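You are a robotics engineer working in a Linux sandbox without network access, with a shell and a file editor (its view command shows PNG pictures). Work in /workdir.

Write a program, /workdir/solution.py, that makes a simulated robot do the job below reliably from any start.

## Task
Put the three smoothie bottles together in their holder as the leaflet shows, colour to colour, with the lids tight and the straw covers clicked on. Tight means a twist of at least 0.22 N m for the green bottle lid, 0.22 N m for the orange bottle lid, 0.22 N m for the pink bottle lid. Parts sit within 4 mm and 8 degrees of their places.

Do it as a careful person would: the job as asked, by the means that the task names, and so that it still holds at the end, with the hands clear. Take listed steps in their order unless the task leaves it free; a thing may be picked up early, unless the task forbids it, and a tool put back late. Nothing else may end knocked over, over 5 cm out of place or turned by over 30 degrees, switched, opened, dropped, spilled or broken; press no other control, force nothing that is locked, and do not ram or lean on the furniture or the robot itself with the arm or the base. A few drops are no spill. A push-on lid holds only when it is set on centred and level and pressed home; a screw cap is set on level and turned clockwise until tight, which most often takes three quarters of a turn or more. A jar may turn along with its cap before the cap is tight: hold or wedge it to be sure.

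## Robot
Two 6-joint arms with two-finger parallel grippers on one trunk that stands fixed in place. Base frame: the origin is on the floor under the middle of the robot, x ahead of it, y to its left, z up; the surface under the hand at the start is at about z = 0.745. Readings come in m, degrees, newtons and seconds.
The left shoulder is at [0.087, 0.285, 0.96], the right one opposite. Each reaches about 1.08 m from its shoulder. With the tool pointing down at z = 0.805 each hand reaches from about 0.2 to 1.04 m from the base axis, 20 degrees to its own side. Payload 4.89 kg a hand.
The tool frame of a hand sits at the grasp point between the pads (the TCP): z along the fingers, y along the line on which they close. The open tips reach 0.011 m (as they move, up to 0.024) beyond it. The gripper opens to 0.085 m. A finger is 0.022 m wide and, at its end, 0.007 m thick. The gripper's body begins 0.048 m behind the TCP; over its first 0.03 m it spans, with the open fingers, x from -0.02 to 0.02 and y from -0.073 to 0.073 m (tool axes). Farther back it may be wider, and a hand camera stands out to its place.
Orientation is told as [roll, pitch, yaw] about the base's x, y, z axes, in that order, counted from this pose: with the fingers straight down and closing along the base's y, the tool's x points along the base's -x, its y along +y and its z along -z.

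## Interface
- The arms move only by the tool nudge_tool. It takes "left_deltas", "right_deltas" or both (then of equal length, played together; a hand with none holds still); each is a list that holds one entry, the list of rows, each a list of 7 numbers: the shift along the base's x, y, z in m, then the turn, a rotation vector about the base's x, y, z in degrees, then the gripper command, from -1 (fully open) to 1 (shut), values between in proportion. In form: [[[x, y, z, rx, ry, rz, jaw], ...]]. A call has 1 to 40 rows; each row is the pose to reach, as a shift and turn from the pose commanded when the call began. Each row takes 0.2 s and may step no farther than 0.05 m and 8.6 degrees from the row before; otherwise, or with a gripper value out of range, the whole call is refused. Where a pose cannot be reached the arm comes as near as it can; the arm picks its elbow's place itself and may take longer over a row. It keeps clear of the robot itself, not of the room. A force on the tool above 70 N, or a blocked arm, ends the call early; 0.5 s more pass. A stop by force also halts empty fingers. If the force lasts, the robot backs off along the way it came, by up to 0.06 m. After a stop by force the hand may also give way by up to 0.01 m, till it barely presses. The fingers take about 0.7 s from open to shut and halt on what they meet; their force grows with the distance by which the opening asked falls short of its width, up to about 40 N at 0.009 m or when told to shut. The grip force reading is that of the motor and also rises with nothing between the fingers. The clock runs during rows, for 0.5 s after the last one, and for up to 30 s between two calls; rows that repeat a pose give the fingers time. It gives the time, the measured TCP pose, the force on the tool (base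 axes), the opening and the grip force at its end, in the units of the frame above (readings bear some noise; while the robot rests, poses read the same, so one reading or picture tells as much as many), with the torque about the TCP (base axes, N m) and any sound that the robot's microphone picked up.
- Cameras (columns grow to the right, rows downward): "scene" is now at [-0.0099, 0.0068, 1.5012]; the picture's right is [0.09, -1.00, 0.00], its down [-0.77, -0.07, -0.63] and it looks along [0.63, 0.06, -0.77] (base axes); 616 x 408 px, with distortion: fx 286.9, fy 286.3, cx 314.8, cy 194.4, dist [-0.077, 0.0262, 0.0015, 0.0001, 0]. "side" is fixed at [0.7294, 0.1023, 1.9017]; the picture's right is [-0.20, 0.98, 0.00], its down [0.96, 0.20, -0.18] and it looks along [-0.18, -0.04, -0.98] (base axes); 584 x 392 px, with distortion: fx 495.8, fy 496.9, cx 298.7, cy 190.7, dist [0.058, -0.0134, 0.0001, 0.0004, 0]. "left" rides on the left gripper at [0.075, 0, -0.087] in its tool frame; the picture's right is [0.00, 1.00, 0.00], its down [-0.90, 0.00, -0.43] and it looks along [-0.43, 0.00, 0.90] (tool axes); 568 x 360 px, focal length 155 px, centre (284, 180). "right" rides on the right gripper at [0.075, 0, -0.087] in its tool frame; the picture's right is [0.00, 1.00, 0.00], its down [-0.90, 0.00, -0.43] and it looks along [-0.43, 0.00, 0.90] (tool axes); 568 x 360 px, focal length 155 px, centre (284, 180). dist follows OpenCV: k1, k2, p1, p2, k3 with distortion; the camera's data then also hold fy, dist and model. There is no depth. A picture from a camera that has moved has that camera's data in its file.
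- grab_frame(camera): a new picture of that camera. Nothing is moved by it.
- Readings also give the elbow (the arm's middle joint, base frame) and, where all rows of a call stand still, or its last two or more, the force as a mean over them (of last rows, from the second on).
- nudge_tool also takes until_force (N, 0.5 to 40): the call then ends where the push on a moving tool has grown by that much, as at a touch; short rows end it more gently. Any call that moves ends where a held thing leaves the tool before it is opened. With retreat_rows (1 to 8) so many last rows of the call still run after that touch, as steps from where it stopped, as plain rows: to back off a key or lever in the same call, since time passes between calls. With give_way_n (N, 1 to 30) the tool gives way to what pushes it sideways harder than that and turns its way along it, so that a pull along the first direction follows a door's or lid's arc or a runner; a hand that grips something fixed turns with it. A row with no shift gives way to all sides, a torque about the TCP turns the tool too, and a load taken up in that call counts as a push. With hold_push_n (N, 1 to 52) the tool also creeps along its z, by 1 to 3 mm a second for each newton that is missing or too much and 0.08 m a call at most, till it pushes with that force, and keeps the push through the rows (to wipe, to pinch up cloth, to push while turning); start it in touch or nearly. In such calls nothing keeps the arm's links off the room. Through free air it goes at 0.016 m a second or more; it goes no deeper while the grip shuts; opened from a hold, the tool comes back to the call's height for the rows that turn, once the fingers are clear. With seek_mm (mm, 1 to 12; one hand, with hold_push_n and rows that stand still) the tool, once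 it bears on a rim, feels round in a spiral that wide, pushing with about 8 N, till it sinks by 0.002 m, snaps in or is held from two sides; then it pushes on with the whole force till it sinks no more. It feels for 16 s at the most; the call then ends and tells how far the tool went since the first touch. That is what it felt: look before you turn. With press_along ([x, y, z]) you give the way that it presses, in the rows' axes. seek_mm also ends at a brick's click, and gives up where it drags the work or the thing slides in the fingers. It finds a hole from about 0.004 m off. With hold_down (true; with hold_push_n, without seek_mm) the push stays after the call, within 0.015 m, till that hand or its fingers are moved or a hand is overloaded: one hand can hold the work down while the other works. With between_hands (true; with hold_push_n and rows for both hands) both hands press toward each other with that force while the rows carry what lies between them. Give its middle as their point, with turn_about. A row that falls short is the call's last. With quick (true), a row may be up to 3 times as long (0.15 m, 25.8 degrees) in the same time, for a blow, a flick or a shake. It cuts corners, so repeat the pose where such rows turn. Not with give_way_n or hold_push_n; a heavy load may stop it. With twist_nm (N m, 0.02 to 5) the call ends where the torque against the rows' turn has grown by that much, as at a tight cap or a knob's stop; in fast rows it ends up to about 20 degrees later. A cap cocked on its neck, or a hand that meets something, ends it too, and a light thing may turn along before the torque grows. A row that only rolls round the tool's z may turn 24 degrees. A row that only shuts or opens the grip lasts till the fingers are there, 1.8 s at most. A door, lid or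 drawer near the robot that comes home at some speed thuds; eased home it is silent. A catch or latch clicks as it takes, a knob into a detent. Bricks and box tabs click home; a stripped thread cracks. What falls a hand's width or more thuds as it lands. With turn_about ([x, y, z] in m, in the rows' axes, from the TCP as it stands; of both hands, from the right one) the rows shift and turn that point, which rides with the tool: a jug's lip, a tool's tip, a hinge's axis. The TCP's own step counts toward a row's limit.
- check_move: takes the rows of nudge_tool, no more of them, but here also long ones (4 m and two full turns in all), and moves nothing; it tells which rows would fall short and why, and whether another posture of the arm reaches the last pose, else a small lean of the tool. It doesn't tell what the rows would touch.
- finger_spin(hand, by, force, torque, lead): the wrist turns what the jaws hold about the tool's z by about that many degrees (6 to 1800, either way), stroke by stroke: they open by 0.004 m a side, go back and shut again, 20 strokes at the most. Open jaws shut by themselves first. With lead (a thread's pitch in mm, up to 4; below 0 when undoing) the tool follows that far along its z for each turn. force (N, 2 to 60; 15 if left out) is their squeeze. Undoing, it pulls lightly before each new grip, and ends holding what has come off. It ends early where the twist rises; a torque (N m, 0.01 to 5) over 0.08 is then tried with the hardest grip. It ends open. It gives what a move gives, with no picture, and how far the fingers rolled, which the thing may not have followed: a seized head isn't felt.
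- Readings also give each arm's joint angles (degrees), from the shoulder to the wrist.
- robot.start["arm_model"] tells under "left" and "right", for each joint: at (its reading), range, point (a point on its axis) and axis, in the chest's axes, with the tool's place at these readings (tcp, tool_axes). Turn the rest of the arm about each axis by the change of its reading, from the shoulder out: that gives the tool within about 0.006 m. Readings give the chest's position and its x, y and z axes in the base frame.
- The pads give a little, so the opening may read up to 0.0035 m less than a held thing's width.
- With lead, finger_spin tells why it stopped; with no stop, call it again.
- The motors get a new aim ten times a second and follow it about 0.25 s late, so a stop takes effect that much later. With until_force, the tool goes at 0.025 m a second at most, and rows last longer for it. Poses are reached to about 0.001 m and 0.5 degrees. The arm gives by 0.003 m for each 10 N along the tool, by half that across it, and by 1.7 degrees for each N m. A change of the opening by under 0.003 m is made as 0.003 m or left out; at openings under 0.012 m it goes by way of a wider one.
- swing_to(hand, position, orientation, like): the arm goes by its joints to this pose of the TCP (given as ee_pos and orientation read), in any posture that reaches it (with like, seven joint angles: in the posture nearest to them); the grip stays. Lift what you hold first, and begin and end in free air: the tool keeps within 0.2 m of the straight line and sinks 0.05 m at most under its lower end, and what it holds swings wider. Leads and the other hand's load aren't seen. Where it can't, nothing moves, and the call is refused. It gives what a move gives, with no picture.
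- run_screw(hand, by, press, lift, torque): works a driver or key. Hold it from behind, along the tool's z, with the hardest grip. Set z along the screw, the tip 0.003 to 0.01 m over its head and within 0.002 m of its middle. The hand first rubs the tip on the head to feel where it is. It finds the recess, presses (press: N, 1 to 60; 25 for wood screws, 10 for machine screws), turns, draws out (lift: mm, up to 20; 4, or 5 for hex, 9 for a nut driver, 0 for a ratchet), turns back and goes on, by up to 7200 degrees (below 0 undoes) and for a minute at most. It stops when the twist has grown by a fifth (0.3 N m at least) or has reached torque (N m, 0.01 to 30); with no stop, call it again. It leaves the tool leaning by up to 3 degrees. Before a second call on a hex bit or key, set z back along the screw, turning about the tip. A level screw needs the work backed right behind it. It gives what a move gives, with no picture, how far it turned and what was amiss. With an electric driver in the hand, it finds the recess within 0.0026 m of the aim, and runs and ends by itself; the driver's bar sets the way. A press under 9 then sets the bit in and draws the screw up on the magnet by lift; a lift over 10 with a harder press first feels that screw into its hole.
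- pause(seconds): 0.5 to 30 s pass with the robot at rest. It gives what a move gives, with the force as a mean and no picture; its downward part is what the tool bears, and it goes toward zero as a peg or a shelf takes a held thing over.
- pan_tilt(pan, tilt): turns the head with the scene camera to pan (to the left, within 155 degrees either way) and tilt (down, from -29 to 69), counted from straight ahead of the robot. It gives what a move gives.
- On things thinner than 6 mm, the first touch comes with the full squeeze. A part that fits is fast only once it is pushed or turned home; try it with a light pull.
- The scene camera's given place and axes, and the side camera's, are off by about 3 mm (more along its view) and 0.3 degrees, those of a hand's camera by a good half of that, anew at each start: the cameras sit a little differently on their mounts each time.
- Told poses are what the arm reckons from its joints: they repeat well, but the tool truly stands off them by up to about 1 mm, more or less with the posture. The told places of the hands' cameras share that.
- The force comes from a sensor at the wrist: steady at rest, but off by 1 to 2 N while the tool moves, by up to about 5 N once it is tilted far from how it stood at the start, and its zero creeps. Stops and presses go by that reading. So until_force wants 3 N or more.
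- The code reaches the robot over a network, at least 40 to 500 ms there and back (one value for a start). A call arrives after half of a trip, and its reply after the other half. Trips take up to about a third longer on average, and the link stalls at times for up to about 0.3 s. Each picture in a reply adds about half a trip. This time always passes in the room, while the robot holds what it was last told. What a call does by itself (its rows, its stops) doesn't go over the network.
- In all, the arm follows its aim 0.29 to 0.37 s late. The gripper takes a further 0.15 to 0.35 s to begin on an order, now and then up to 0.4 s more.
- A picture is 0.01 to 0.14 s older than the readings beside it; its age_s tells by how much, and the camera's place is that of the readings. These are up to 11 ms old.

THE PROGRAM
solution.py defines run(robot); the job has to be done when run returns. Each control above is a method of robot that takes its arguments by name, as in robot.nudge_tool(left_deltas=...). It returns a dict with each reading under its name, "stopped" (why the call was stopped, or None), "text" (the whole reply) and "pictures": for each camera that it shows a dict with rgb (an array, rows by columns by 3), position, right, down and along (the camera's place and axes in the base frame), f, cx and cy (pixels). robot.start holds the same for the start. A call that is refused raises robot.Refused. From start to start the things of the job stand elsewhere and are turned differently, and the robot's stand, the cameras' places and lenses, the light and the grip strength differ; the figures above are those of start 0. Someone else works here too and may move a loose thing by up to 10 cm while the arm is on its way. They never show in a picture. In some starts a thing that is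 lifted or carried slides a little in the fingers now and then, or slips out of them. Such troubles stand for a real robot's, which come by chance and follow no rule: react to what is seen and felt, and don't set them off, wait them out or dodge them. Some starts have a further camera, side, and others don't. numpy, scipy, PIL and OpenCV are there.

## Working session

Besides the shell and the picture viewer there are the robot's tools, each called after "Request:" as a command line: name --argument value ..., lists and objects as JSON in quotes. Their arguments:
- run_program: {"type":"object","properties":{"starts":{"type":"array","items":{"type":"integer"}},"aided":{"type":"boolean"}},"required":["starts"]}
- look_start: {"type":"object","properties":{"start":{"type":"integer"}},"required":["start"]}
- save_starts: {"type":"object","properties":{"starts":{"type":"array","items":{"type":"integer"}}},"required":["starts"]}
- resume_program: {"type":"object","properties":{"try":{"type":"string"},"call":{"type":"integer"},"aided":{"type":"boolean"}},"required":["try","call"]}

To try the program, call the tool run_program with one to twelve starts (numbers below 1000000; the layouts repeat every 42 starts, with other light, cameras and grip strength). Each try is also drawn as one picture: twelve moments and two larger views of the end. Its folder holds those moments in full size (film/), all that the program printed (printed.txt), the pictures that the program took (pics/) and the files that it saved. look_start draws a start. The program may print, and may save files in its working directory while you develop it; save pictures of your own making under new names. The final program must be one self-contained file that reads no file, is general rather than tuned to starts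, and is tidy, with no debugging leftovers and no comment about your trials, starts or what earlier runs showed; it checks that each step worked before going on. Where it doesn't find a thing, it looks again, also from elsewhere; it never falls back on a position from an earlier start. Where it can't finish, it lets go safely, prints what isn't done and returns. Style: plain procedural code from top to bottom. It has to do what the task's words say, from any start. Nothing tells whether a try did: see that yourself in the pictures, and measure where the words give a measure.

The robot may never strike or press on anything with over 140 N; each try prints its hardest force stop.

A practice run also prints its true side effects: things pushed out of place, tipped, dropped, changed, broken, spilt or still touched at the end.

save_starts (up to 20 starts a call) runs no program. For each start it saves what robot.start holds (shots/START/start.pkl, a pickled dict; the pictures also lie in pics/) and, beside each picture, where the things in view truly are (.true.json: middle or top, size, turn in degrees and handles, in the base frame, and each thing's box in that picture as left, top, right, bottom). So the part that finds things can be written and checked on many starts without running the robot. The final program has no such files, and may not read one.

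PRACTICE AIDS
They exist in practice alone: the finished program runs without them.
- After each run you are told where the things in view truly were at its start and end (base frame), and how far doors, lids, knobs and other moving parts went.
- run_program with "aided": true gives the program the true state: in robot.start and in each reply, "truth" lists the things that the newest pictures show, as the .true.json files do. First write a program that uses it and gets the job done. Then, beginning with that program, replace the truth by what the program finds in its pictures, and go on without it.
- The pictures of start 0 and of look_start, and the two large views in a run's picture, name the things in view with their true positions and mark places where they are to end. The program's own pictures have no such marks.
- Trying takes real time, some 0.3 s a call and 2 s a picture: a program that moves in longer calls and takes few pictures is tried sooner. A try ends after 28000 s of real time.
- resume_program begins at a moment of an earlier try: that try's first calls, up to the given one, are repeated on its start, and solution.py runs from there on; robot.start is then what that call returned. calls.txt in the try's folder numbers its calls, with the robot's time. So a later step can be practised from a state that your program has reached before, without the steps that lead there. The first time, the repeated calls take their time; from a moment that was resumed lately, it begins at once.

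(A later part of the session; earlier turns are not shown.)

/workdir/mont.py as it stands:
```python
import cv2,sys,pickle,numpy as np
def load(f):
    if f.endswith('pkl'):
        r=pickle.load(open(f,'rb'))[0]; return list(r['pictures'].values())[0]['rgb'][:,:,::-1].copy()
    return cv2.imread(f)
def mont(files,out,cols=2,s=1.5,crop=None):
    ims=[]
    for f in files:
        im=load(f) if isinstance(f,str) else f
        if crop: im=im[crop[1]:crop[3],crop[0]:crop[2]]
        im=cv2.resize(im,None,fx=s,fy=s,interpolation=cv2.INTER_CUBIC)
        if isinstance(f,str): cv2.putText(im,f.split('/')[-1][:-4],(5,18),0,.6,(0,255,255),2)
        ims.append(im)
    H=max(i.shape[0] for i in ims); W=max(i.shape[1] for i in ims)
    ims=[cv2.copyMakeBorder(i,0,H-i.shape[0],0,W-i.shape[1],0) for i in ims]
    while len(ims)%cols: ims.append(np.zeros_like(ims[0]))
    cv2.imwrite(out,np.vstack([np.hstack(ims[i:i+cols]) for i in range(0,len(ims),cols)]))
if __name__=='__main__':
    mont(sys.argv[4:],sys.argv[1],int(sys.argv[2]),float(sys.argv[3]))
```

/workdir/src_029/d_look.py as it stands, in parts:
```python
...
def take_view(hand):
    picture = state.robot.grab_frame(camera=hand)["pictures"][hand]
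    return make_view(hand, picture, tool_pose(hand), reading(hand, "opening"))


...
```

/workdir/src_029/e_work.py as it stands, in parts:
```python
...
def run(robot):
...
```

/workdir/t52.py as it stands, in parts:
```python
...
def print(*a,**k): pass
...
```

Request:
run_program --starts '[162,163,164,165,166,167,168,169,170,171,172,173]' --aided false

```text
start 162: the program ran to its end; ended at 1285 s after 664 calls; force stops 0; side effects: none; picture: runs/029_start162/film.png
truly, at the start (base frame, m): green smoothie bottle middle [0.678, 0.177, 0.819], turned -80.0 degrees; strainer insert middle [0.759, 0.41, 0.772], turned -138.0 degrees; steel straw middle [0.706, 0.125, 0.841], turned -90.0 degrees; orange smoothie bottle middle [0.551, 0.354, 0.819], turned 174.0 degrees; strainer insert middle [0.47, 0.37, 0.772], turned 36.0 degrees; steel straw middle [0.706, 0.07, 0.841], turned -90.0 degrees; pink smoothie bottle middle [0.6, 0.487, 0.807], turned 21.0 degrees; strainer insert middle [0.496, 0.446, 0.772], turned 165.0 degrees; steel straw middle [0.706, 0.015, 0.841], turned -90.0 degrees; green bottle lid middle [0.657, -0.339, 0.763], turned -136.0 degrees; green straw cover middle [0.572, -0.358, 0.759], turned -47.0 degrees; orange bottle lid middle [0.529, -0.14, 0.775], turned -52.0 degrees; orange straw cover middle [0.478, 0.085, 0.771], turned 41.0 degrees; pink bottle lid middle [0.45, -0.17, 0.775], turned -98.0 degrees; pink straw cover middle [0.748, -0.089, 0.771], turned 121.0 degrees; bottle holder middle [0.561, 0.07, 0.784], turned -90.0 degrees
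truly, at the end (base frame, m): green smoothie bottle middle [0.563, 0.158, 0.824], turned 175.0 degrees; strainer insert middle [0.56, -0.013, 0.879], turned -21.0 degrees; steel straw middle [0.564, 0.157, 0.85], turned 29.0 degrees; orange smoothie bottle middle [0.562, 0.073, 0.824], turned 175.0 degrees; strainer insert middle [0.563, 0.158, 0.879], turned 149.0 degrees; steel straw middle [0.562, 0.073, 0.85], turned 149.0 degrees; pink smoothie bottle middle [0.56, -0.012, 0.824], turned -5.0 degrees; strainer insert middle [0.562, 0.072, 0.879], turned 39.0 degrees; steel straw middle [0.561, -0.012, 0.85], turned 28.0 degrees; green bottle lid middle [0.563, 0.158, 0.893], turned 108.0 degrees; green straw cover middle [0.563, 0.158, 0.921], turned 77.0 degrees; orange bottle lid middle [0.562, 0.073, 0.893], turned 45.0 degrees; orange straw cover middle [0.562, 0.073, 0.921], turned -71.0 degrees; pink bottle lid middle [0.56, -0.012, 0.893], turned -32.0 degrees; pink straw cover middle [0.56, -0.012, 0.921], turned 55.0 degrees
Setback at 608 s: the lid has moved.
Setback at 621 s: the lid is not where it was.
Setback at 1093 s: the cover has slid in the fingers.

start 163: the program ran to its end; ended at 1283 s after 667 calls; force stops 0; side effects: none; picture: runs/029_start163/film.png
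truly, at the start (base frame, m): green smoothie bottle middle [0.703, 0.096, 0.819], turned 4.0 degrees; strainer insert middle [0.547, 0.367, 0.765], turned 125.0 degrees; steel straw middle [0.706, 0.025, 0.841], turned -90.0 degrees; orange smoothie bottle middle [0.737, 0.319, 0.819], turned 141.0 degrees; strainer insert middle [0.475, 0.383, 0.764], turned 179.0 degrees; steel straw middle [0.706, -0.03, 0.841], turned -90.0 degrees; pink smoothie bottle middle [0.618, 0.346, 0.819], turned 81.0 degrees; strainer insert middle [0.507, 0.202, 0.772], turned -141.0 degrees; steel straw middle [0.706, -0.085, 0.841], turned -90.0 degrees; green bottle lid middle [0.75, -0.377, 0.775], turned -173.0 degrees; green straw cover middle [0.703, -0.299, 0.77], turned 52.0 degrees; orange bottle lid middle [0.447, -0.253, 0.775], turned -23.0 degrees; orange straw cover middle [0.652, -0.013, 0.77], turned -147.0 degrees; pink bottle lid middle [0.607, -0.234, 0.775], turned 98.0 degrees; pink straw cover middle [0.751, -0.23, 0.77], turned 136.0 degrees; bottle holder middle [0.561, -0.03, 0.784], turned -90.0 degrees
truly, at the end (base frame, m): green smoothie bottle middle [0.565, 0.056, 0.824], turned 84.0 degrees; strainer insert middle [0.562, -0.029, 0.879], turned -14.0 degrees; orange smoothie bottle middle [0.562, -0.029, 0.824], turned 174.0 degrees; strainer insert middle [0.559, -0.114, 0.879], turned 107.0 degrees; steel straw middle [0.562, -0.028, 0.85], turned 149.0 degrees; pink smoothie bottle middle [0.559, -0.114, 0.824], turned -6.0 degrees; strainer insert middle [0.565, 0.056, 0.879], turned -30.0 degrees; steel straw middle [0.56, -0.114, 0.85], turned 147.0 degrees; green bottle lid middle [0.565, 0.056, 0.893], turned 121.0 degrees; green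 straw cover middle [0.565, 0.056, 0.921], turned 46.0 degrees; orange bottle lid middle [0.562, -0.029, 0.893], turned 36.0 degrees; orange straw cover middle [0.562, -0.029, 0.921], turned -121.0 degrees; pink bottle lid middle [0.559, -0.114, 0.893], turned 163.0 degrees; pink straw cover middle [0.559, -0.114, 0.921], turned -154.0 degrees
Setback at 479 s: the lid has moved.
Setback at 491 s: the lid is not where it was.

start 164: the program ran to its end; ended at 1352 s after 695 calls; force stops 0; side effects: none; picture: runs/029_start164/film.png
truly, at the start (base frame, m): green smoothie bottle middle [0.545, 0.169, 0.819], turned -3.0 degrees; strainer insert middle [0.615, 0.471, 0.76], turned 134.0 degrees; steel straw middle [0.606, 0.125, 0.841], turned -90.0 degrees; orange smoothie bottle middle [0.375, 0.343, 0.819], turned -81.0 degrees; strainer insert middle [0.661, 0.396, 0.772], turned 3.0 degrees; steel straw middle [0.606, 0.07, 0.841], turned -90.0 degrees; pink smoothie bottle middle [0.519, 0.293, 0.819], turned -142.0 degrees; strainer insert middle [0.489, 0.399, 0.772], turned 121.0 degrees; steel straw middle [0.606, 0.015, 0.841], turned -90.0 degrees; green bottle lid middle [0.481, -0.185, 0.775], turned 127.0 degrees; green straw cover middle [0.376, -0.287, 0.771], turned 99.0 degrees; orange bottle lid middle [0.326, 0.011, 0.77], turned 159.0 degrees; orange straw cover middle [0.66, 0.043, 0.77], turned 95.0 degrees; pink bottle lid middle [0.324, -0.097, 0.769], turned -83.0 degrees; pink straw cover middle [0.704, -0.21, 0.759], turned -19.0 degrees; bottle holder middle [0.461, 0.07, 0.784], turned -90.0 degrees
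truly, at the end (base frame, m): green smoothie bottle middle [0.468, 0.157, 0.824], turned 82.0 degrees; strainer insert middle [0.46, -0.013, 0.879], turned -101.0 degrees; steel straw middle [0.469, 0.157, 0.85], turned 26.0 degrees; orange smoothie bottle middle [0.464, 0.072, 0.824], turned -96.0 degrees; strainer insert middle [0.464, 0.072, 0.879], turned 125.0 degrees; steel straw middle [0.464, 0.072, 0.85], turned 148.0 degrees; pink smoothie bottle middle [0.46, -0.013, 0.824], turned 175.0 degrees; strainer insert middle [0.469, 0.156, 0.879], turned -123.0 degrees; steel straw middle [0.46, -0.013, 0.85], turned 26.0 degrees; green bottle lid middle [0.468, 0.157, 0.893], turned 49.0 degrees; green straw cover middle [0.468, 0.157, 0.921], turned -103.0 degrees; orange bottle lid middle [0.464, 0.072, 0.893], turned -159.0 degrees; orange straw cover middle [0.464, 0.072, 0.921], turned 175.0 degrees; pink bottle lid middle [0.46, -0.013, 0.893], turned -151.0 degrees; pink straw cover middle [0.46, -0.013, 0.921], turned 155.0 degrees
Setback at 1260 s: the fingers did not get the cover.

start 165: the program ran to its end; ended at 1401 s after 697 calls; force stops 0; side effects: none; picture: runs/029_start165/film.png
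truly, at the start (base frame, m): green smoothie bottle middle [0.699, 0.083, 0.819], turned 114.0 degrees; strainer insert middle [0.804, 0.454, 0.772], turned -41.0 degrees; steel straw middle [0.756, 0.175, 0.841], turned -90.0 degrees; orange smoothie bottle middle [0.511, 0.405, 0.819], turned -170.0 degrees; strainer insert middle [0.849, 0.37, 0.765], turned -109.0 degrees; steel straw middle [0.756, 0.12, 0.841], turned -90.0 degrees; pink smoothie bottle middle [0.603, 0.437, 0.819], turned -56.0 degrees; strainer insert middle [0.633, 0.52, 0.76], turned 84.0 degrees; steel straw middle [0.756, 0.065, 0.841], turned -90.0 degrees; green bottle lid middle [0.631, -0.273, 0.771], turned 105.0 degrees; green straw cover middle [0.647, -0.202, 0.77], turned 72.0 degrees; orange bottle lid middle [0.57, -0.101, 0.775], turned 164.0 degrees; orange straw cover middle [0.802, 0.183, 0.77], turned -119.0 degrees; pink bottle lid middle [0.667, -0.081, 0.775], turned 93.0 degrees; pink straw cover middle [0.739, -0.075, 0.77], turned -88.0 degrees; bottle holder middle [0.611, 0.12, 0.784], turned -90.0 degrees
truly, at the end (base frame, m): green smoothie bottle middle [0.615, 0.208, 0.824], turned 85.0 degrees; strainer insert middle [0.614, 0.124, 0.879], turned -178.0 degrees; steel straw middle [0.615, 0.209, 0.85], turned 29.0 degrees; orange smoothie bottle middle [0.614, 0.123, 0.824], turned 176.0 degrees; strainer insert middle [0.615, 0.208, 0.879], turned -152.0 degrees; steel straw middle [0.614, 0.124, 0.85], turned 150.0 degrees; pink smoothie bottle middle [0.613, 0.038, 0.824], turned -95.0 degrees; strainer insert middle [0.613, 0.038, 0.879], turned -157.0 degrees; steel straw middle [0.612, 0.038, 0.85], turned 29.0 degrees; green bottle lid middle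 [0.615, 0.208, 0.893], turned -158.0 degrees; green straw cover middle [0.615, 0.208, 0.921], turned 67.0 degrees; orange bottle lid middle [0.614, 0.123, 0.893], turned -131.0 degrees; orange straw cover middle [0.614, 0.123, 0.921], turned 46.0 degrees; pink bottle lid middle [0.613, 0.038, 0.893], turned 165.0 degrees; pink straw cover middle [0.613, 0.038, 0.921], turned 145.0 degrees
Setback at 672 s: the lid has slid in the fingers.

start 166: the program ran to its end; ended at 1294 s after 709 calls; force stops 0; side effects: none; picture: runs/029_start166/film.png
truly, at the start (base frame, m): green smoothie bottle middle [0.706, 0.225, 0.819], turned -85.0 degrees; strainer insert middle [0.596, 0.412, 0.772], turned -152.0 degrees; steel straw middle [0.706, 0.125, 0.841], turned -90.0 degrees; orange smoothie bottle middle [0.833, 0.358, 0.772], turned -91.0 degrees; strainer insert middle [0.458, 0.438, 0.772], turned -25.0 degrees; steel straw middle [0.706, 0.07, 0.841], turned -90.0 degrees; pink smoothie bottle middle [0.57, 0.299, 0.819], turned -131.0 degrees; strainer insert middle [0.68, 0.312, 0.772], turned 143.0 degrees; steel straw middle [0.706, 0.015, 0.841], turned -90.0 degrees; green bottle lid middle [0.597, -0.252, 0.775], turned -3.0 degrees; green straw cover middle [0.7, -0.337, 0.759], turned -127.0 degrees; orange bottle lid middle [0.501, -0.165, 0.775], turned -90.0 degrees; orange straw cover middle [0.759, 0.053, 0.77], turned -179.0 degrees; pink bottle lid middle [0.611, -0.165, 0.775], turned -90.0 degrees; pink straw cover middle [0.801, -0.193, 0.758], turned -145.0 degrees; bottle holder middle [0.561, 0.07, 0.784], turned -90.0 degrees
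truly, at the end (base frame, m): green smoothie bottle middle [0.566, 0.157, 0.824], turned 84.0 degrees; strainer insert middle [0.567, 0.157, 0.879], turned 80.0 degrees; steel straw middle [0.566, 0.156, 0.85], turned 28.0 degrees; orange smoothie bottle middle [0.564, 0.072, 0.824], turned 84.0 degrees; strainer insert middle [0.564, 0.071, 0.879], turned 97.0 degrees; steel straw middle [0.564, 0.072, 0.85], turned 150.0 degrees; pink smoothie bottle middle [0.562, -0.013, 0.824], turned -95.0 degrees; strainer insert middle [0.562, -0.014, 0.879], turned -90.0 degrees; steel straw middle [0.562, -0.013, 0.85], turned 30.0 degrees; green bottle lid middle [0.566, 0.157, 0.893], turned 45.0 degrees; green straw cover middle [0.566, 0.157, 0.921], turned -98.0 degrees; orange bottle lid middle [0.564, 0.072, 0.893], turned -27.0 degrees; orange straw cover middle [0.564, 0.072, 0.921], turned -176.0 degrees; pink bottle lid middle [0.562, -0.013, 0.893], turned -25.0 degrees; pink straw cover middle [0.562, -0.013, 0.921], turned 25.0 degrees
Setback at 1071 s: the cover has slid in the fingers.
Setback at 1112 s: the cover has slid in the fingers.
Setback at 1235 s: the cover has slid in the fingers.

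start 167: the program ran to its end; ended at 1237 s after 660 calls; force stops 0; side effects: none; picture: runs/029_start167/film.png
truly, at the start (base frame, m): green smoothie bottle middle [0.658, 0.109, 0.819], turned 95.0 degrees; strainer insert middle [0.525, 0.266, 0.772], turned -112.0 degrees; steel straw middle [0.706, 0.075, 0.841], turned -90.0 degrees; orange smoothie bottle middle [0.673, 0.29, 0.819], turned -6.0 degrees; strainer insert middle [0.597, 0.384, 0.772], turned 149.0 degrees; steel straw middle [0.706, 0.02, 0.841], turned -90.0 degrees; pink smoothie bottle middle [0.62, 0.476, 0.772], turned -163.0 degrees; strainer insert middle [0.456, 0.336, 0.772], turned 175.0 degrees; steel straw middle [0.706, -0.035, 0.841], turned -90.0 degrees; green bottle lid middle [0.603, -0.381, 0.77], turned 5.0 degrees; green straw cover middle [0.72, -0.328, 0.771], turned 49.0 degrees; orange bottle lid middle [0.465, -0.172, 0.775], turned 124.0 degrees; orange straw cover middle [0.653, -0.02, 0.771], turned 53.0 degrees; pink bottle lid middle [0.574, -0.204, 0.775], turned 178.0 degrees; pink straw cover middle [0.703, -0.179, 0.771], turned -38.0 degrees; bottle holder middle [0.561, 0.02, 0.784], turned -90.0 degrees
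truly, at the end (base frame, m): green smoothie bottle middle [0.565, 0.106, 0.824], turned 174.0 degrees; strainer insert middle [0.566, 0.105, 0.879], turned 8.0 degrees; steel straw middle [0.566, 0.106, 0.85], turned 29.0 degrees; orange smoothie bottle middle [0.563, 0.021, 0.824], turned -6.0 degrees; strainer insert middle [0.562, -0.064, 0.879], turned -91.0 degrees; steel straw middle [0.564, 0.021, 0.85], turned 29.0 degrees; pink smoothie bottle middle [0.561, -0.064, 0.824], turned -5.0 degrees; strainer insert middle [0.564, 0.021, 0.879], turned -73.0 degrees; steel straw middle [0.561, -0.064, 0.85], turned 148.0 degrees; green bottle lid middle [0.565, 0.106, 0.893], turned -161.0 degrees; green straw cover middle [0.565, 0.106, 0.921], turned 148.0 degrees; orange bottle lid middle [0.563, 0.021, 0.893], turned -174.0 degrees; orange straw cover middle [0.563, 0.021, 0.921], turned -71.0 degrees; pink bottle lid middle [0.561, -0.064, 0.893], turned -117.0 degrees; pink straw cover middle [0.561, -0.064, 0.921], turned 129.0 degrees
Setback at 1081 s: the cover has slid in the fingers.

start 168: the program ran to its end; ended at 1388 s after 704 calls; force stops 0; side effects: none; picture: runs/029_start168/film.png
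truly, at the start (base frame, m): green smoothie bottle middle [0.715, 0.139, 0.819], turned -27.0 degrees; strainer insert middle [0.613, 0.255, 0.772], turned -133.0 degrees; steel straw middle [0.706, 0.075, 0.841], turned -90.0 degrees; orange smoothie bottle middle [0.633, 0.496, 0.772], turned -31.0 degrees; strainer insert middle [0.8, 0.339, 0.764], turned -120.0 degrees; steel straw middle [0.706, 0.02, 0.841], turned -90.0 degrees; pink smoothie bottle middle [0.682, 0.442, 0.807], turned -116.0 degrees; strainer insert middle [0.427, 0.354, 0.76], turned 51.0 degrees; steel straw middle [0.706, -0.035, 0.841], turned -90.0 degrees; green bottle lid middle [0.523, -0.292, 0.775], turned 10.0 degrees; green straw cover middle [0.556, -0.406, 0.759], turned -100.0 degrees; orange bottle lid middle [0.426, -0.114, 0.77], turned 31.0 degrees; orange straw cover middle [0.482, 0.056, 0.77], turned 151.0 degrees; pink bottle lid middle [0.556, -0.199, 0.775], turned -35.0 degrees; pink straw cover middle [0.801, -0.289, 0.758], turned -84.0 degrees; bottle holder middle [0.561, 0.02, 0.784], turned -90.0 degrees
truly, at the end (base frame, m): green smoothie bottle middle [0.564, 0.107, 0.824], turned 85.0 degrees; strainer insert middle [0.564, 0.107, 0.879], turned -15.0 degrees; steel straw middle [0.564, 0.107, 0.85], turned 29.0 degrees; orange smoothie bottle middle [0.562, 0.022, 0.824], turned 84.0 degrees; strainer insert middle [0.561, -0.062, 0.879], turned -90.0 degrees; steel straw middle [0.563, 0.023, 0.85], turned 28.0 degrees; pink smoothie bottle middle [0.561, -0.063, 0.824], turned 178.0 degrees; strainer insert middle [0.562, 0.022, 0.879], turned 168.0 degrees; steel straw middle [0.561, -0.063, 0.85], turned 148.0 degrees; green bottle lid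 middle [0.564, 0.107, 0.893], turned 46.0 degrees; green straw cover middle [0.564, 0.107, 0.921], turned -19.0 degrees; orange bottle lid middle [0.562, 0.022, 0.893], turned -65.0 degrees; orange straw cover middle [0.562, 0.022, 0.921], turned 87.0 degrees; pink bottle lid middle [0.561, -0.063, 0.893], turned 39.0 degrees; pink straw cover middle [0.561, -0.063, 0.921], turned 24.0 degrees
Setback at 521 s: the lid is not where it was.
Setback at 1192 s: the left arm was stopped on its way.

start 169: the program ran to its end; ended at 1410 s after 719 calls; force stops 0; side effects: none; picture: runs/029_start169/film.png
truly, at the start (base frame, m): green smoothie bottle middle [0.73, 0.27, 0.819], turned -110.0 degrees; strainer insert middle [0.611, 0.522, 0.765], turned 16.0 degrees; steel straw middle [0.706, 0.175, 0.841], turned -90.0 degrees; orange smoothie bottle middle [0.866, 0.392, 0.772], turned 77.0 degrees; strainer insert middle [0.682, 0.4, 0.772], turned -104.0 degrees; steel straw middle [0.706, 0.12, 0.841], turned -90.0 degrees; pink smoothie bottle middle [0.533, 0.599, 0.772], turned -175.0 degrees; strainer insert middle [0.603, 0.35, 0.772], turned -175.0 degrees; steel straw middle [0.706, 0.065, 0.841], turned -90.0 degrees; green bottle lid middle [0.599, -0.303, 0.763], turned 115.0 degrees; green straw cover middle [0.598, -0.182, 0.771], turned 38.0 degrees; orange bottle lid middle [0.53, -0.099, 0.775], turned 55.0 degrees; orange straw cover middle [0.648, 0.255, 0.771], turned 20.0 degrees; pink bottle lid middle [0.611, -0.115, 0.775], turned -90.0 degrees; pink straw cover middle [0.797, -0.222, 0.758], turned -6.0 degrees; bottle holder middle [0.561, 0.12, 0.784], turned -90.0 degrees
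truly, at the end (base frame, m): green smoothie bottle middle [0.564, 0.207, 0.824], turned -5.0 degrees; strainer insert middle [0.562, 0.037, 0.879], turned -67.0 degrees; steel straw middle [0.565, 0.207, 0.85], turned 148.0 degrees; orange smoothie bottle middle [0.564, 0.122, 0.824], turned -5.0 degrees; strainer insert middle [0.564, 0.123, 0.879], turned 8.0 degrees; steel straw middle [0.564, 0.123, 0.85], turned 29.0 degrees; pink smoothie bottle middle [0.563, 0.037, 0.824], turned -5.0 degrees; strainer insert middle [0.565, 0.207, 0.879], turned 60.0 degrees; steel straw middle [0.562, 0.037, 0.85], turned 29.0 degrees; green bottle lid middle [0.564, 0.207, 0.893], turned 41.0 degrees; green straw cover middle [0.564, 0.207, 0.921], turned -128.0 degrees; orange bottle lid middle [0.564, 0.122, 0.893], turned 139.0 degrees; orange straw cover middle [0.564, 0.122, 0.921], turned 85.0 degrees; pink bottle lid middle [0.563, 0.037, 0.893], turned -31.0 degrees; pink straw cover middle [0.563, 0.037, 0.921], turned 55.0 degrees
Setback at 553 s: the lid is not where it was.

start 170: the program ran to its end; ended at 1551 s after 773 calls; force stops 0; side effects: none; picture: runs/029_start170/film.png
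truly, at the start (base frame, m): green smoothie bottle middle [0.644, -0.057, 0.819], turned -7.0 degrees; strainer insert middle [0.451, 0.217, 0.772], turned 75.0 degrees; steel straw middle [0.706, -0.025, 0.841], turned -90.0 degrees; orange smoothie bottle middle [0.708, 0.158, 0.819], turned 79.0 degrees; strainer insert middle [0.602, 0.331, 0.764], turned 141.0 degrees; steel straw middle [0.706, -0.08, 0.841], turned -90.0 degrees; pink smoothie bottle middle [0.849, 0.225, 0.772], turned 81.0 degrees; strainer insert middle [0.52, 0.248, 0.772], turned 94.0 degrees; steel straw middle [0.706, -0.135, 0.841], turned -90.0 degrees; green bottle lid middle [0.538, -0.324, 0.775], turned -122.0 degrees; green straw cover middle [0.746, -0.423, 0.77], turned -30.0 degrees; orange bottle lid middle [0.427, -0.25, 0.77], turned 67.0 degrees; orange straw cover middle [0.737, 0.019, 0.77], turned 104.0 degrees; pink bottle lid middle [0.649, -0.244, 0.775], turned 82.0 degrees; pink straw cover middle [0.803, -0.346, 0.758], turned -59.0 degrees; bottle holder middle [0.561, -0.08, 0.784], turned -90.0 degrees
truly, at the end (base frame, m): green smoothie bottle middle [0.563, 0.007, 0.824], turned 85.0 degrees; strainer insert middle [0.562, 0.006, 0.879], turned 81.0 degrees; steel straw middle [0.563, 0.006, 0.85], turned 150.0 degrees; orange smoothie bottle middle [0.562, -0.079, 0.824], turned 85.0 degrees; strainer insert middle [0.561, -0.163, 0.879], turned 26.0 degrees; steel straw middle [0.562, -0.079, 0.85], turned 150.0 degrees; pink smoothie bottle middle [0.562, -0.164, 0.824], turned -5.0 degrees; strainer insert middle [0.563, -0.079, 0.879], turned -141.0 degrees; steel straw middle [0.562, -0.162, 0.85], turned 150.0 degrees; green bottle lid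 middle [0.563, 0.007, 0.893], turned 173.0 degrees; green straw cover middle [0.563, 0.007, 0.921], turned 73.0 degrees; orange bottle lid middle [0.562, -0.079, 0.893], turned 125.0 degrees; orange straw cover middle [0.562, -0.079, 0.921], turned -149.0 degrees; pink bottle lid middle [0.562, -0.164, 0.893], turned 143.0 degrees; pink straw cover middle [0.562, -0.164, 0.921], turned 57.0 degrees
Setback at 134 s: the bottle has slipped.
Setback at 318 s: the bottle has moved.
Setback at 332 s: the bottle is not where it was.
Setback at 466 s: the left arm was stopped on its way.

start 171: the program ran to its end; ended at 1633 s after 802 calls; force stops 0; side effects: none; picture: runs/029_start171/film.png
truly, at the start (base frame, m): green smoothie bottle middle [0.577, 0.227, 0.819], turned -108.0 degrees; strainer insert middle [0.401, 0.363, 0.772], turned 26.0 degrees; steel straw middle [0.556, 0.125, 0.841], turned -90.0 degrees; orange smoothie bottle middle [0.549, 0.378, 0.819], turned 2.0 degrees; strainer insert middle [0.484, 0.479, 0.765], turned 112.0 degrees; steel straw middle [0.556, 0.07, 0.841], turned -90.0 degrees; pink smoothie bottle middle [0.597, 0.571, 0.772], turned 0.0 degrees; strainer insert middle [0.6, 0.305, 0.772], turned 15.0 degrees; steel straw middle [0.556, 0.015, 0.841], turned -90.0 degrees; green bottle lid middle [0.466, -0.232, 0.775], turned 176.0 degrees; green straw cover middle [0.486, -0.301, 0.77], turned 143.0 degrees; orange bottle lid middle [0.283, 0.027, 0.771], turned 82.0 degrees; orange straw cover middle [0.531, -0.052, 0.77], turned 110.0 degrees; pink bottle lid middle [0.609, -0.266, 0.775], turned 111.0 degrees; pink straw cover middle [0.66, -0.173, 0.758], turned 34.0 degrees; cork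 board middle [0.456, 0.07, 0.773], turned -90.0 degrees
truly, at the end (base frame, m): green smoothie bottle middle [0.415, 0.154, 0.824], turned -6.0 degrees; strainer insert middle [0.415, 0.154, 0.879], turned 139.0 degrees; steel straw middle [0.415, 0.154, 0.85], turned 149.0 degrees; orange smoothie bottle middle [0.413, 0.069, 0.824], turned -5.0 degrees; strainer insert middle [0.411, -0.016, 0.879], turned 35.0 degrees; steel straw middle [0.413, 0.069, 0.85], turned 28.0 degrees; pink smoothie bottle middle [0.411, -0.016, 0.824], turned 86.0 degrees; strainer insert middle [0.412, 0.069, 0.879], turned -13.0 degrees; steel straw middle [0.41, -0.016, 0.85], turned 31.0 degrees; green bottle lid middle [0.415, 0.154, 0.893], turned 107.0 degrees; green straw cover middle [0.415, 0.154, 0.921], turned 126.0 degrees; orange bottle lid middle [0.413, 0.069, 0.893], turned 112.0 degrees; orange straw cover middle [0.413, 0.069, 0.921], turned -163.0 degrees; pink bottle lid middle [0.411, -0.016, 0.893], turned 25.0 degrees; pink straw cover middle [0.411, -0.016, 0.921], turned 133.0 degrees; green towel middle [0.711, -0.468, 0.766], its own corners [[0.751, -0.557, 0.746], [0.676, -0.555, 0.749], [0.621, -0.526, 0.748], [0.749, -0.392, 0.747]], 21% lying open
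Setback at 372 s: the strainer has slid in the fingers.
Setback at 1164 s: the right arm was stopped on its way.
Setback at 1428 s: the right arm was stopped on its way.

start 172: the program ran to its end; ended at 1573 s after 870 calls; force stops 0; side effects: none; picture: runs/029_start172/film.png
truly, at the start (base frame, m): green smoothie bottle middle [0.557, 0.209, 0.819], turned 27.0 degrees; strainer insert middle [0.554, 0.49, 0.76], turned 106.0 degrees; steel straw middle [0.606, 0.125, 0.841], turned -90.0 degrees; orange smoothie bottle middle [0.481, 0.367, 0.819], turned 156.0 degrees; strainer insert middle [0.428, 0.488, 0.764], turned 141.0 degrees; steel straw middle [0.606, 0.07, 0.841], turned -90.0 degrees; pink smoothie bottle middle [0.626, 0.381, 0.819], turned -179.0 degrees; strainer insert middle [0.359, 0.366, 0.772], turned 116.0 degrees; steel straw middle [0.606, 0.015, 0.841], turned -90.0 degrees; green bottle lid middle [0.369, -0.213, 0.775], turned 167.0 degrees; green straw cover middle [0.583, -0.27, 0.77], turned 52.0 degrees; orange bottle lid middle [0.325, 0.059, 0.77], turned -59.0 degrees; orange straw cover middle [0.561, -0.05, 0.77], turned -13.0 degrees; pink bottle lid middle [0.324, -0.072, 0.769], turned -137.0 degrees; pink straw cover middle [0.648, -0.145, 0.77], turned -49.0 degrees; bottle holder middle [0.461, 0.07, 0.784], turned -90.0 degrees
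truly, at the end (base frame, m): green smoothie bottle middle [0.466, 0.157, 0.824], turned 176.0 degrees; strainer insert middle [0.464, -0.012, 0.879], turned -20.0 degrees; steel straw middle [0.466, 0.157, 0.85], turned 148.0 degrees; orange smoothie bottle middle [0.464, 0.073, 0.824], turned 176.0 degrees; strainer insert middle [0.465, 0.072, 0.879], turned 38.0 degrees; steel straw middle [0.463, 0.072, 0.85], turned 29.0 degrees; pink smoothie bottle middle [0.463, -0.013, 0.824], turned -5.0 degrees; strainer insert middle [0.466, 0.157, 0.879], turned -14.0 degrees; steel straw middle [0.463, -0.012, 0.85], turned 121.0 degrees; green bottle lid middle [0.466, 0.157, 0.893], turned -144.0 degrees; green straw cover middle [0.466, 0.157, 0.921], turned -117.0 degrees; orange bottle lid middle [0.464, 0.073, 0.893], turned 134.0 degrees; orange straw cover middle [0.464, 0.073, 0.921], turned -77.0 degrees; pink bottle lid middle [0.463, -0.013, 0.893], turned -20.0 degrees; pink straw cover middle [0.463, -0.013, 0.921], turned -140.0 degrees
Setback at 411 s: the left arm was stopped on its way.
Setback at 806 s: the right arm was stopped on its way.
Setback at 1292 s: the right arm was stopped on its way.

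start 173: the program ran to its end; ended at 1420 s after 731 calls; force stops 0; side effects: none; picture: runs/029_start173/film.png
truly, at the start (base frame, m): green smoothie bottle middle [0.579, 0.09, 0.819], turned 107.0 degrees; strainer insert middle [0.453, 0.348, 0.772], turned -145.0 degrees; steel straw middle [0.606, 0.025, 0.841], turned -90.0 degrees; orange smoothie bottle middle [0.647, 0.227, 0.819], turned 98.0 degrees; strainer insert middle [0.649, 0.38, 0.765], turned -177.0 degrees; steel straw middle [0.606, -0.03, 0.841], turned -90.0 degrees; pink smoothie bottle middle [0.363, 0.348, 0.819], turned -63.0 degrees; strainer insert middle [0.542, 0.201, 0.772], turned -49.0 degrees; steel straw middle [0.606, -0.085, 0.841], turned -90.0 degrees; green bottle lid middle [0.453, -0.403, 0.775], turned -170.0 degrees; green straw cover middle [0.514, -0.329, 0.771], turned 148.0 degrees; orange bottle lid middle [0.374, -0.2, 0.775], turned -15.0 degrees; orange straw cover middle [0.564, -0.176, 0.771], turned 75.0 degrees; pink bottle lid middle [0.511, -0.265, 0.775], turned -90.0 degrees; pink straw cover middle [0.663, -0.232, 0.77], turned -17.0 degrees; bottle holder middle [0.461, -0.03, 0.784], turned -90.0 degrees
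truly, at the end (base frame, m): green smoothie bottle middle [0.463, 0.059, 0.824], turned 178.0 degrees; strainer insert middle [0.461, -0.026, 0.879], turned -28.0 degrees; steel straw middle [0.463, 0.059, 0.85], turned 29.0 degrees; orange smoothie bottle middle [0.461, -0.026, 0.824], turned 174.0 degrees; strainer insert middle [0.46, -0.111, 0.879], turned 125.0 degrees; steel straw middle [0.461, -0.027, 0.85], turned 148.0 degrees; pink smoothie bottle middle [0.46, -0.111, 0.824], turned -95.0 degrees; strainer insert middle [0.463, 0.059, 0.879], turned 61.0 degrees; steel straw middle [0.459, -0.112, 0.85], turned 147.0 degrees; green bottle lid middle [0.463, 0.059, 0.893], turned 126.0 degrees; green straw cover middle [0.463, 0.059, 0.921], turned 148.0 degrees; orange bottle lid middle [0.461, -0.026, 0.893], turned 27.0 degrees; orange straw cover middle [0.461, -0.026, 0.921], turned -30.0 degrees; pink bottle lid middle [0.46, -0.111, 0.893], turned -15.0 degrees; pink straw cover middle [0.46, -0.111, 0.921], turned 136.0 degrees
Setback at 268 s: the strainer has moved.
Setback at 281 s: the strainer is not where it was.
Setback at 978 s: the right arm was stopped on its way.
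Setback at 1190 s: the right arm was stopped on its way.
```

```bash
cd /workdir; ls runs/029_start163 runs/029_start163/film; ls runs/029_start163/pics | wc -l; ls runs/029_start163/pics | tail -130 | grep png | tr '\n' ' '; grep -c grab runs/029_start163/calls.txt
```

```text
runs/029_start163:
calls.txt
film
film.png
pics
printed.txt
solution.py

runs/029_start163/film:
00_0s.png
01_69s.png
02_112s.png
03_165s.png
04_235s.png
05_328s.png
06_407s.png
07_566s.png
08_781s.png
09_976s.png
10_1144s.png
11_1283s.png
388
488_right.png 492_right.png 495_right.png 497_right.png 505_right.png 507_right.png 509_right.png 511_right.png 513_right.png 515_right.png 519_right.png 522_right.png 524_right.png 532_right.png 534_right.png 536_right.png 538_right.png 540_right.png 542_right.png 546_right.png 556_right.png 558_right.png 560_right.png 562_right.png 564_right.png 568_right.png 571_right.png 581_right.png 583_right.png 586_right.png 588_right.png 590_right.png 594_right.png 604_left.png 606_left.png 608_left.png 610_left.png 612_left.png 617_left.png 626_left.png 628_left.png 630_left.png 632_left.png 634_left.png 638_left.png 641_left.png 653_right.png 655_right.png 657_right.png 659_right.png 661_right.png 665_right.png 674_right.png 676_right.png 679_right.png 681_right.png 683_right.png 687_right.png 697_right.png 699_right.png 701_right.png 703_right.png 705_right.png 709_right.png 712_right.png 190
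```

View /workdir/runs/029_start163/film.png

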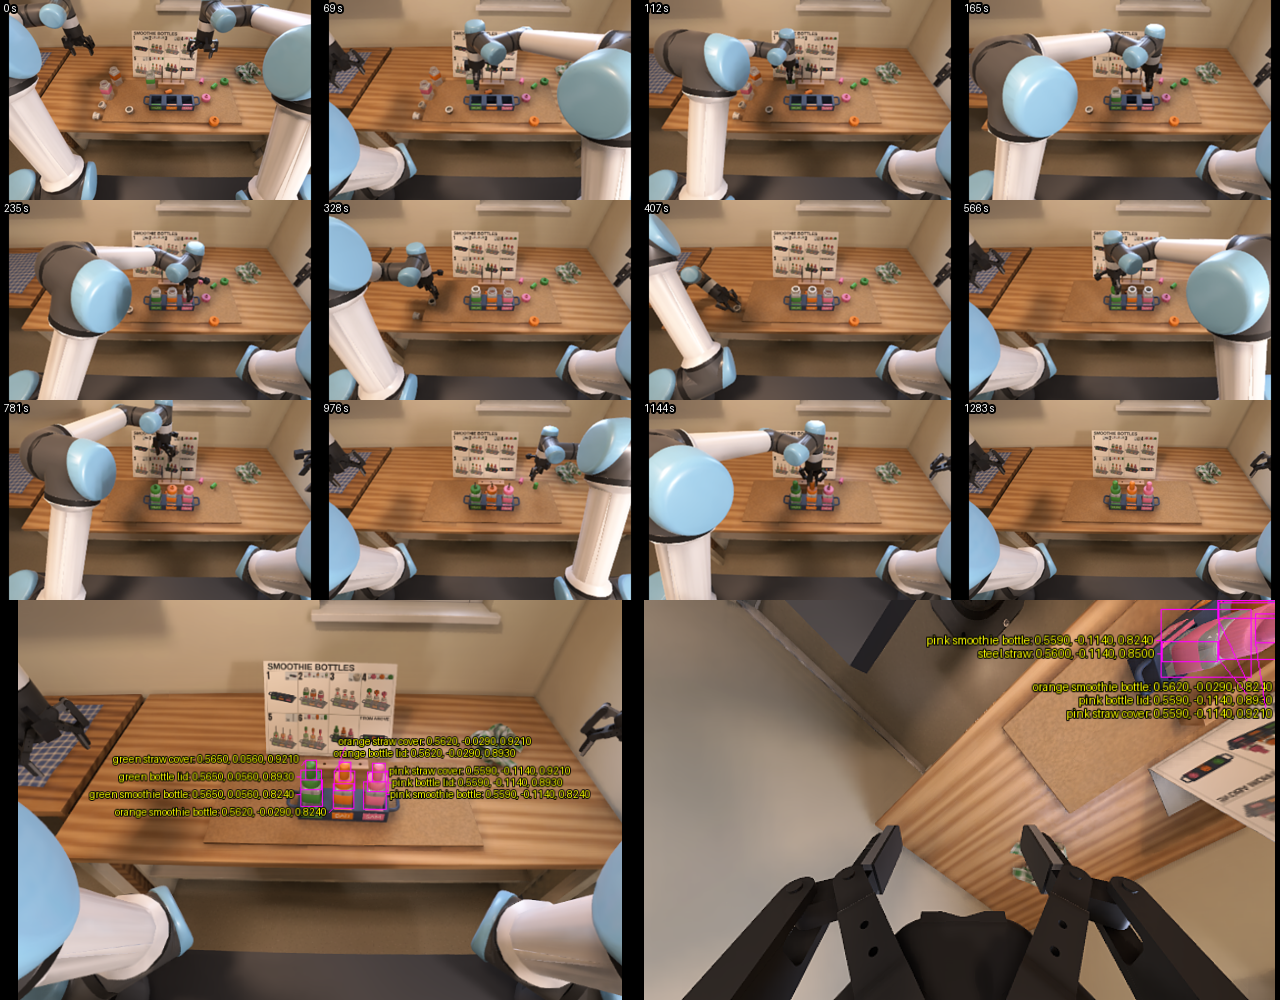

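```bash
cd /workdir && cat > t63.py <<'E'
# t63.py run t0 t1 : montage of the program's own pictures between two robot times
import sys,cv2,glob,os
from mont import mont
def pics(run,t0,t1):
    times=[float(l.split()[1]) for l in open(f'runs/{run}/calls.txt') if 'grab_frame' in l]
    files=[f for f in sorted(glob.glob(f'runs/{run}/pics/*.png'),key=lambda f:int(os.path.basename(f).split('_')[0])) if not os.path.basename(f).startswith('000')]
    assert len(times)==len(files),(len(times),len(files))
    out=[]
    for t,f in zip(times,files):
        if t0<=t<=t1:
            im=cv2.imread(f); cv2.putText(im,f'{run[-3:]} {t:.0f}s',(5,22),0,.8,(255,255,255),2); out.append(im)
    return out
if __name__=='__main__':
    mont(pics(sys.argv[1],*map(float,sys.argv[2:4])),'v/a.png',3,.8)
E
python - <<'E'
from t63 import *
ims=pics('029_start163',770,900); print(len(ims)); mont(ims[2:20:2],'v/a.png',3,.75)
ims=[]
for s,t in ((168,1192),(170,134),(170,466),(171,1164),(171,1428),(172,411),(172,806),(172,1292),(173,978),(173,1190)):
    r=f'029_start{s}'; ims+=[pics(r,t-40,t-.5)[-1],pics(r,t+.5,t+60)[0]]
mont(ims,'v/b.png',4,.62)
E
```

```text
23
```

View /workdir/v/a.png

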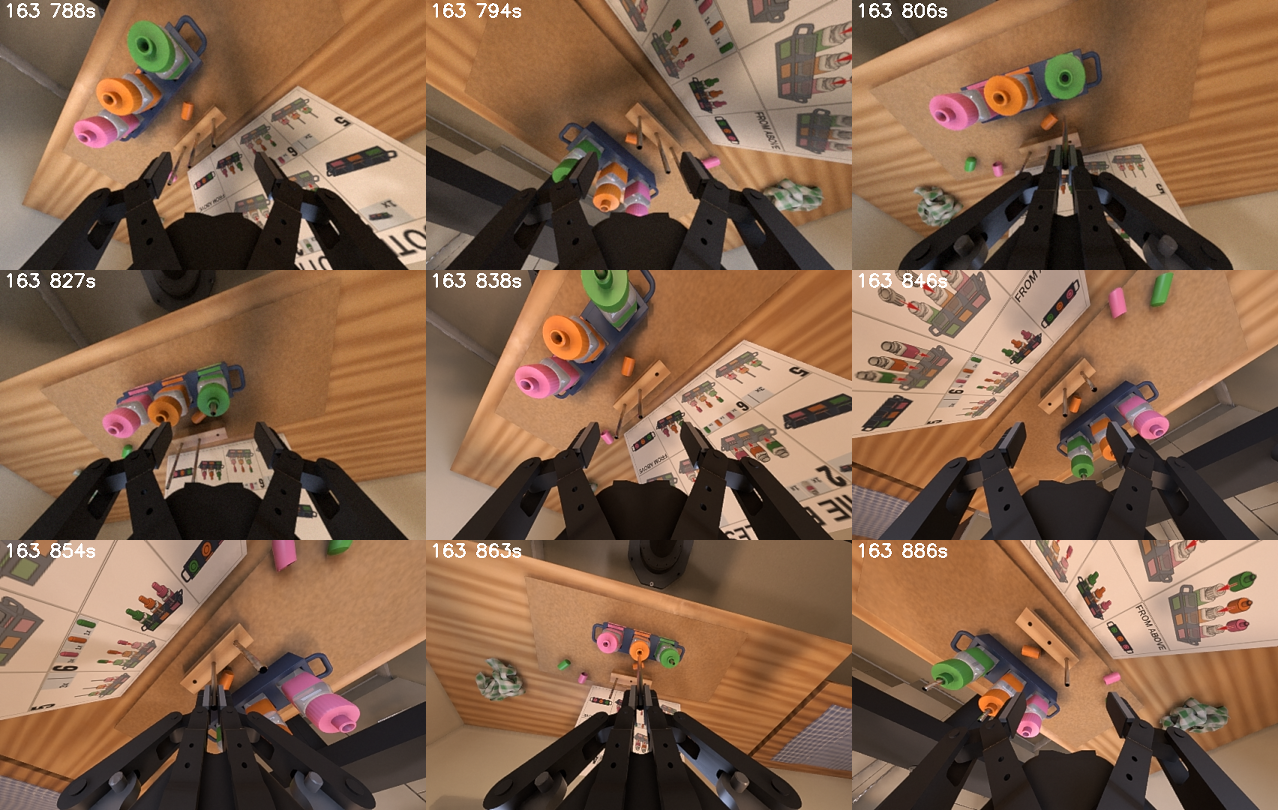

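View /workdir/v/b.png

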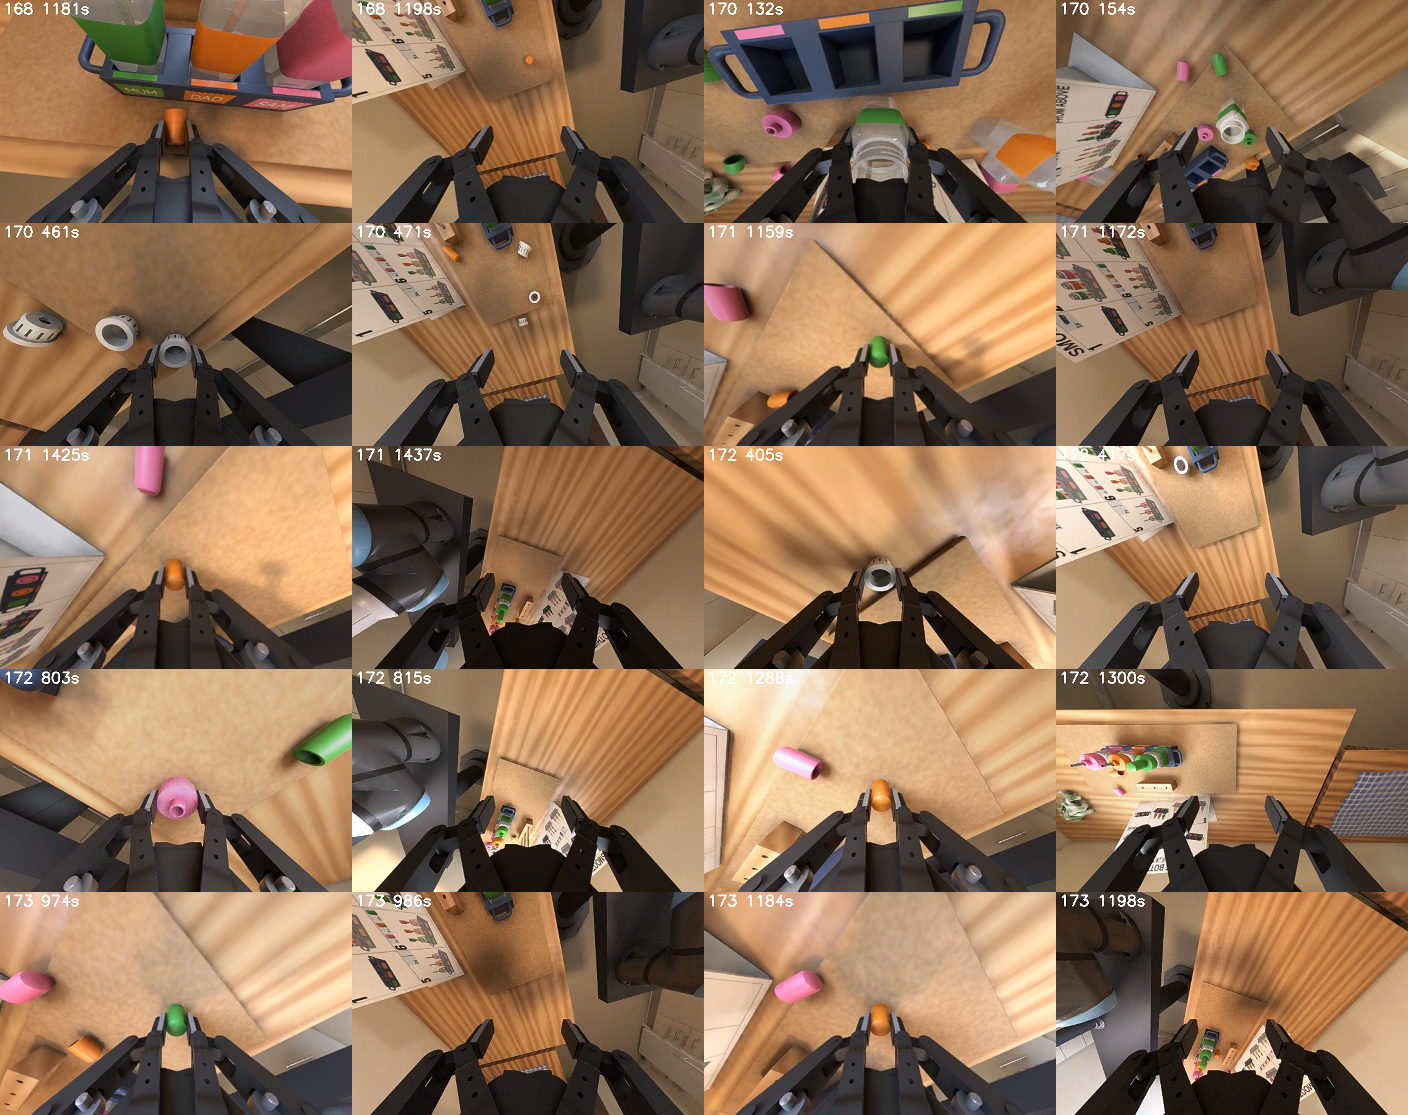

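```bash
cd /workdir && cmp solution.py solution_029.py
```

```text
(no output)
```

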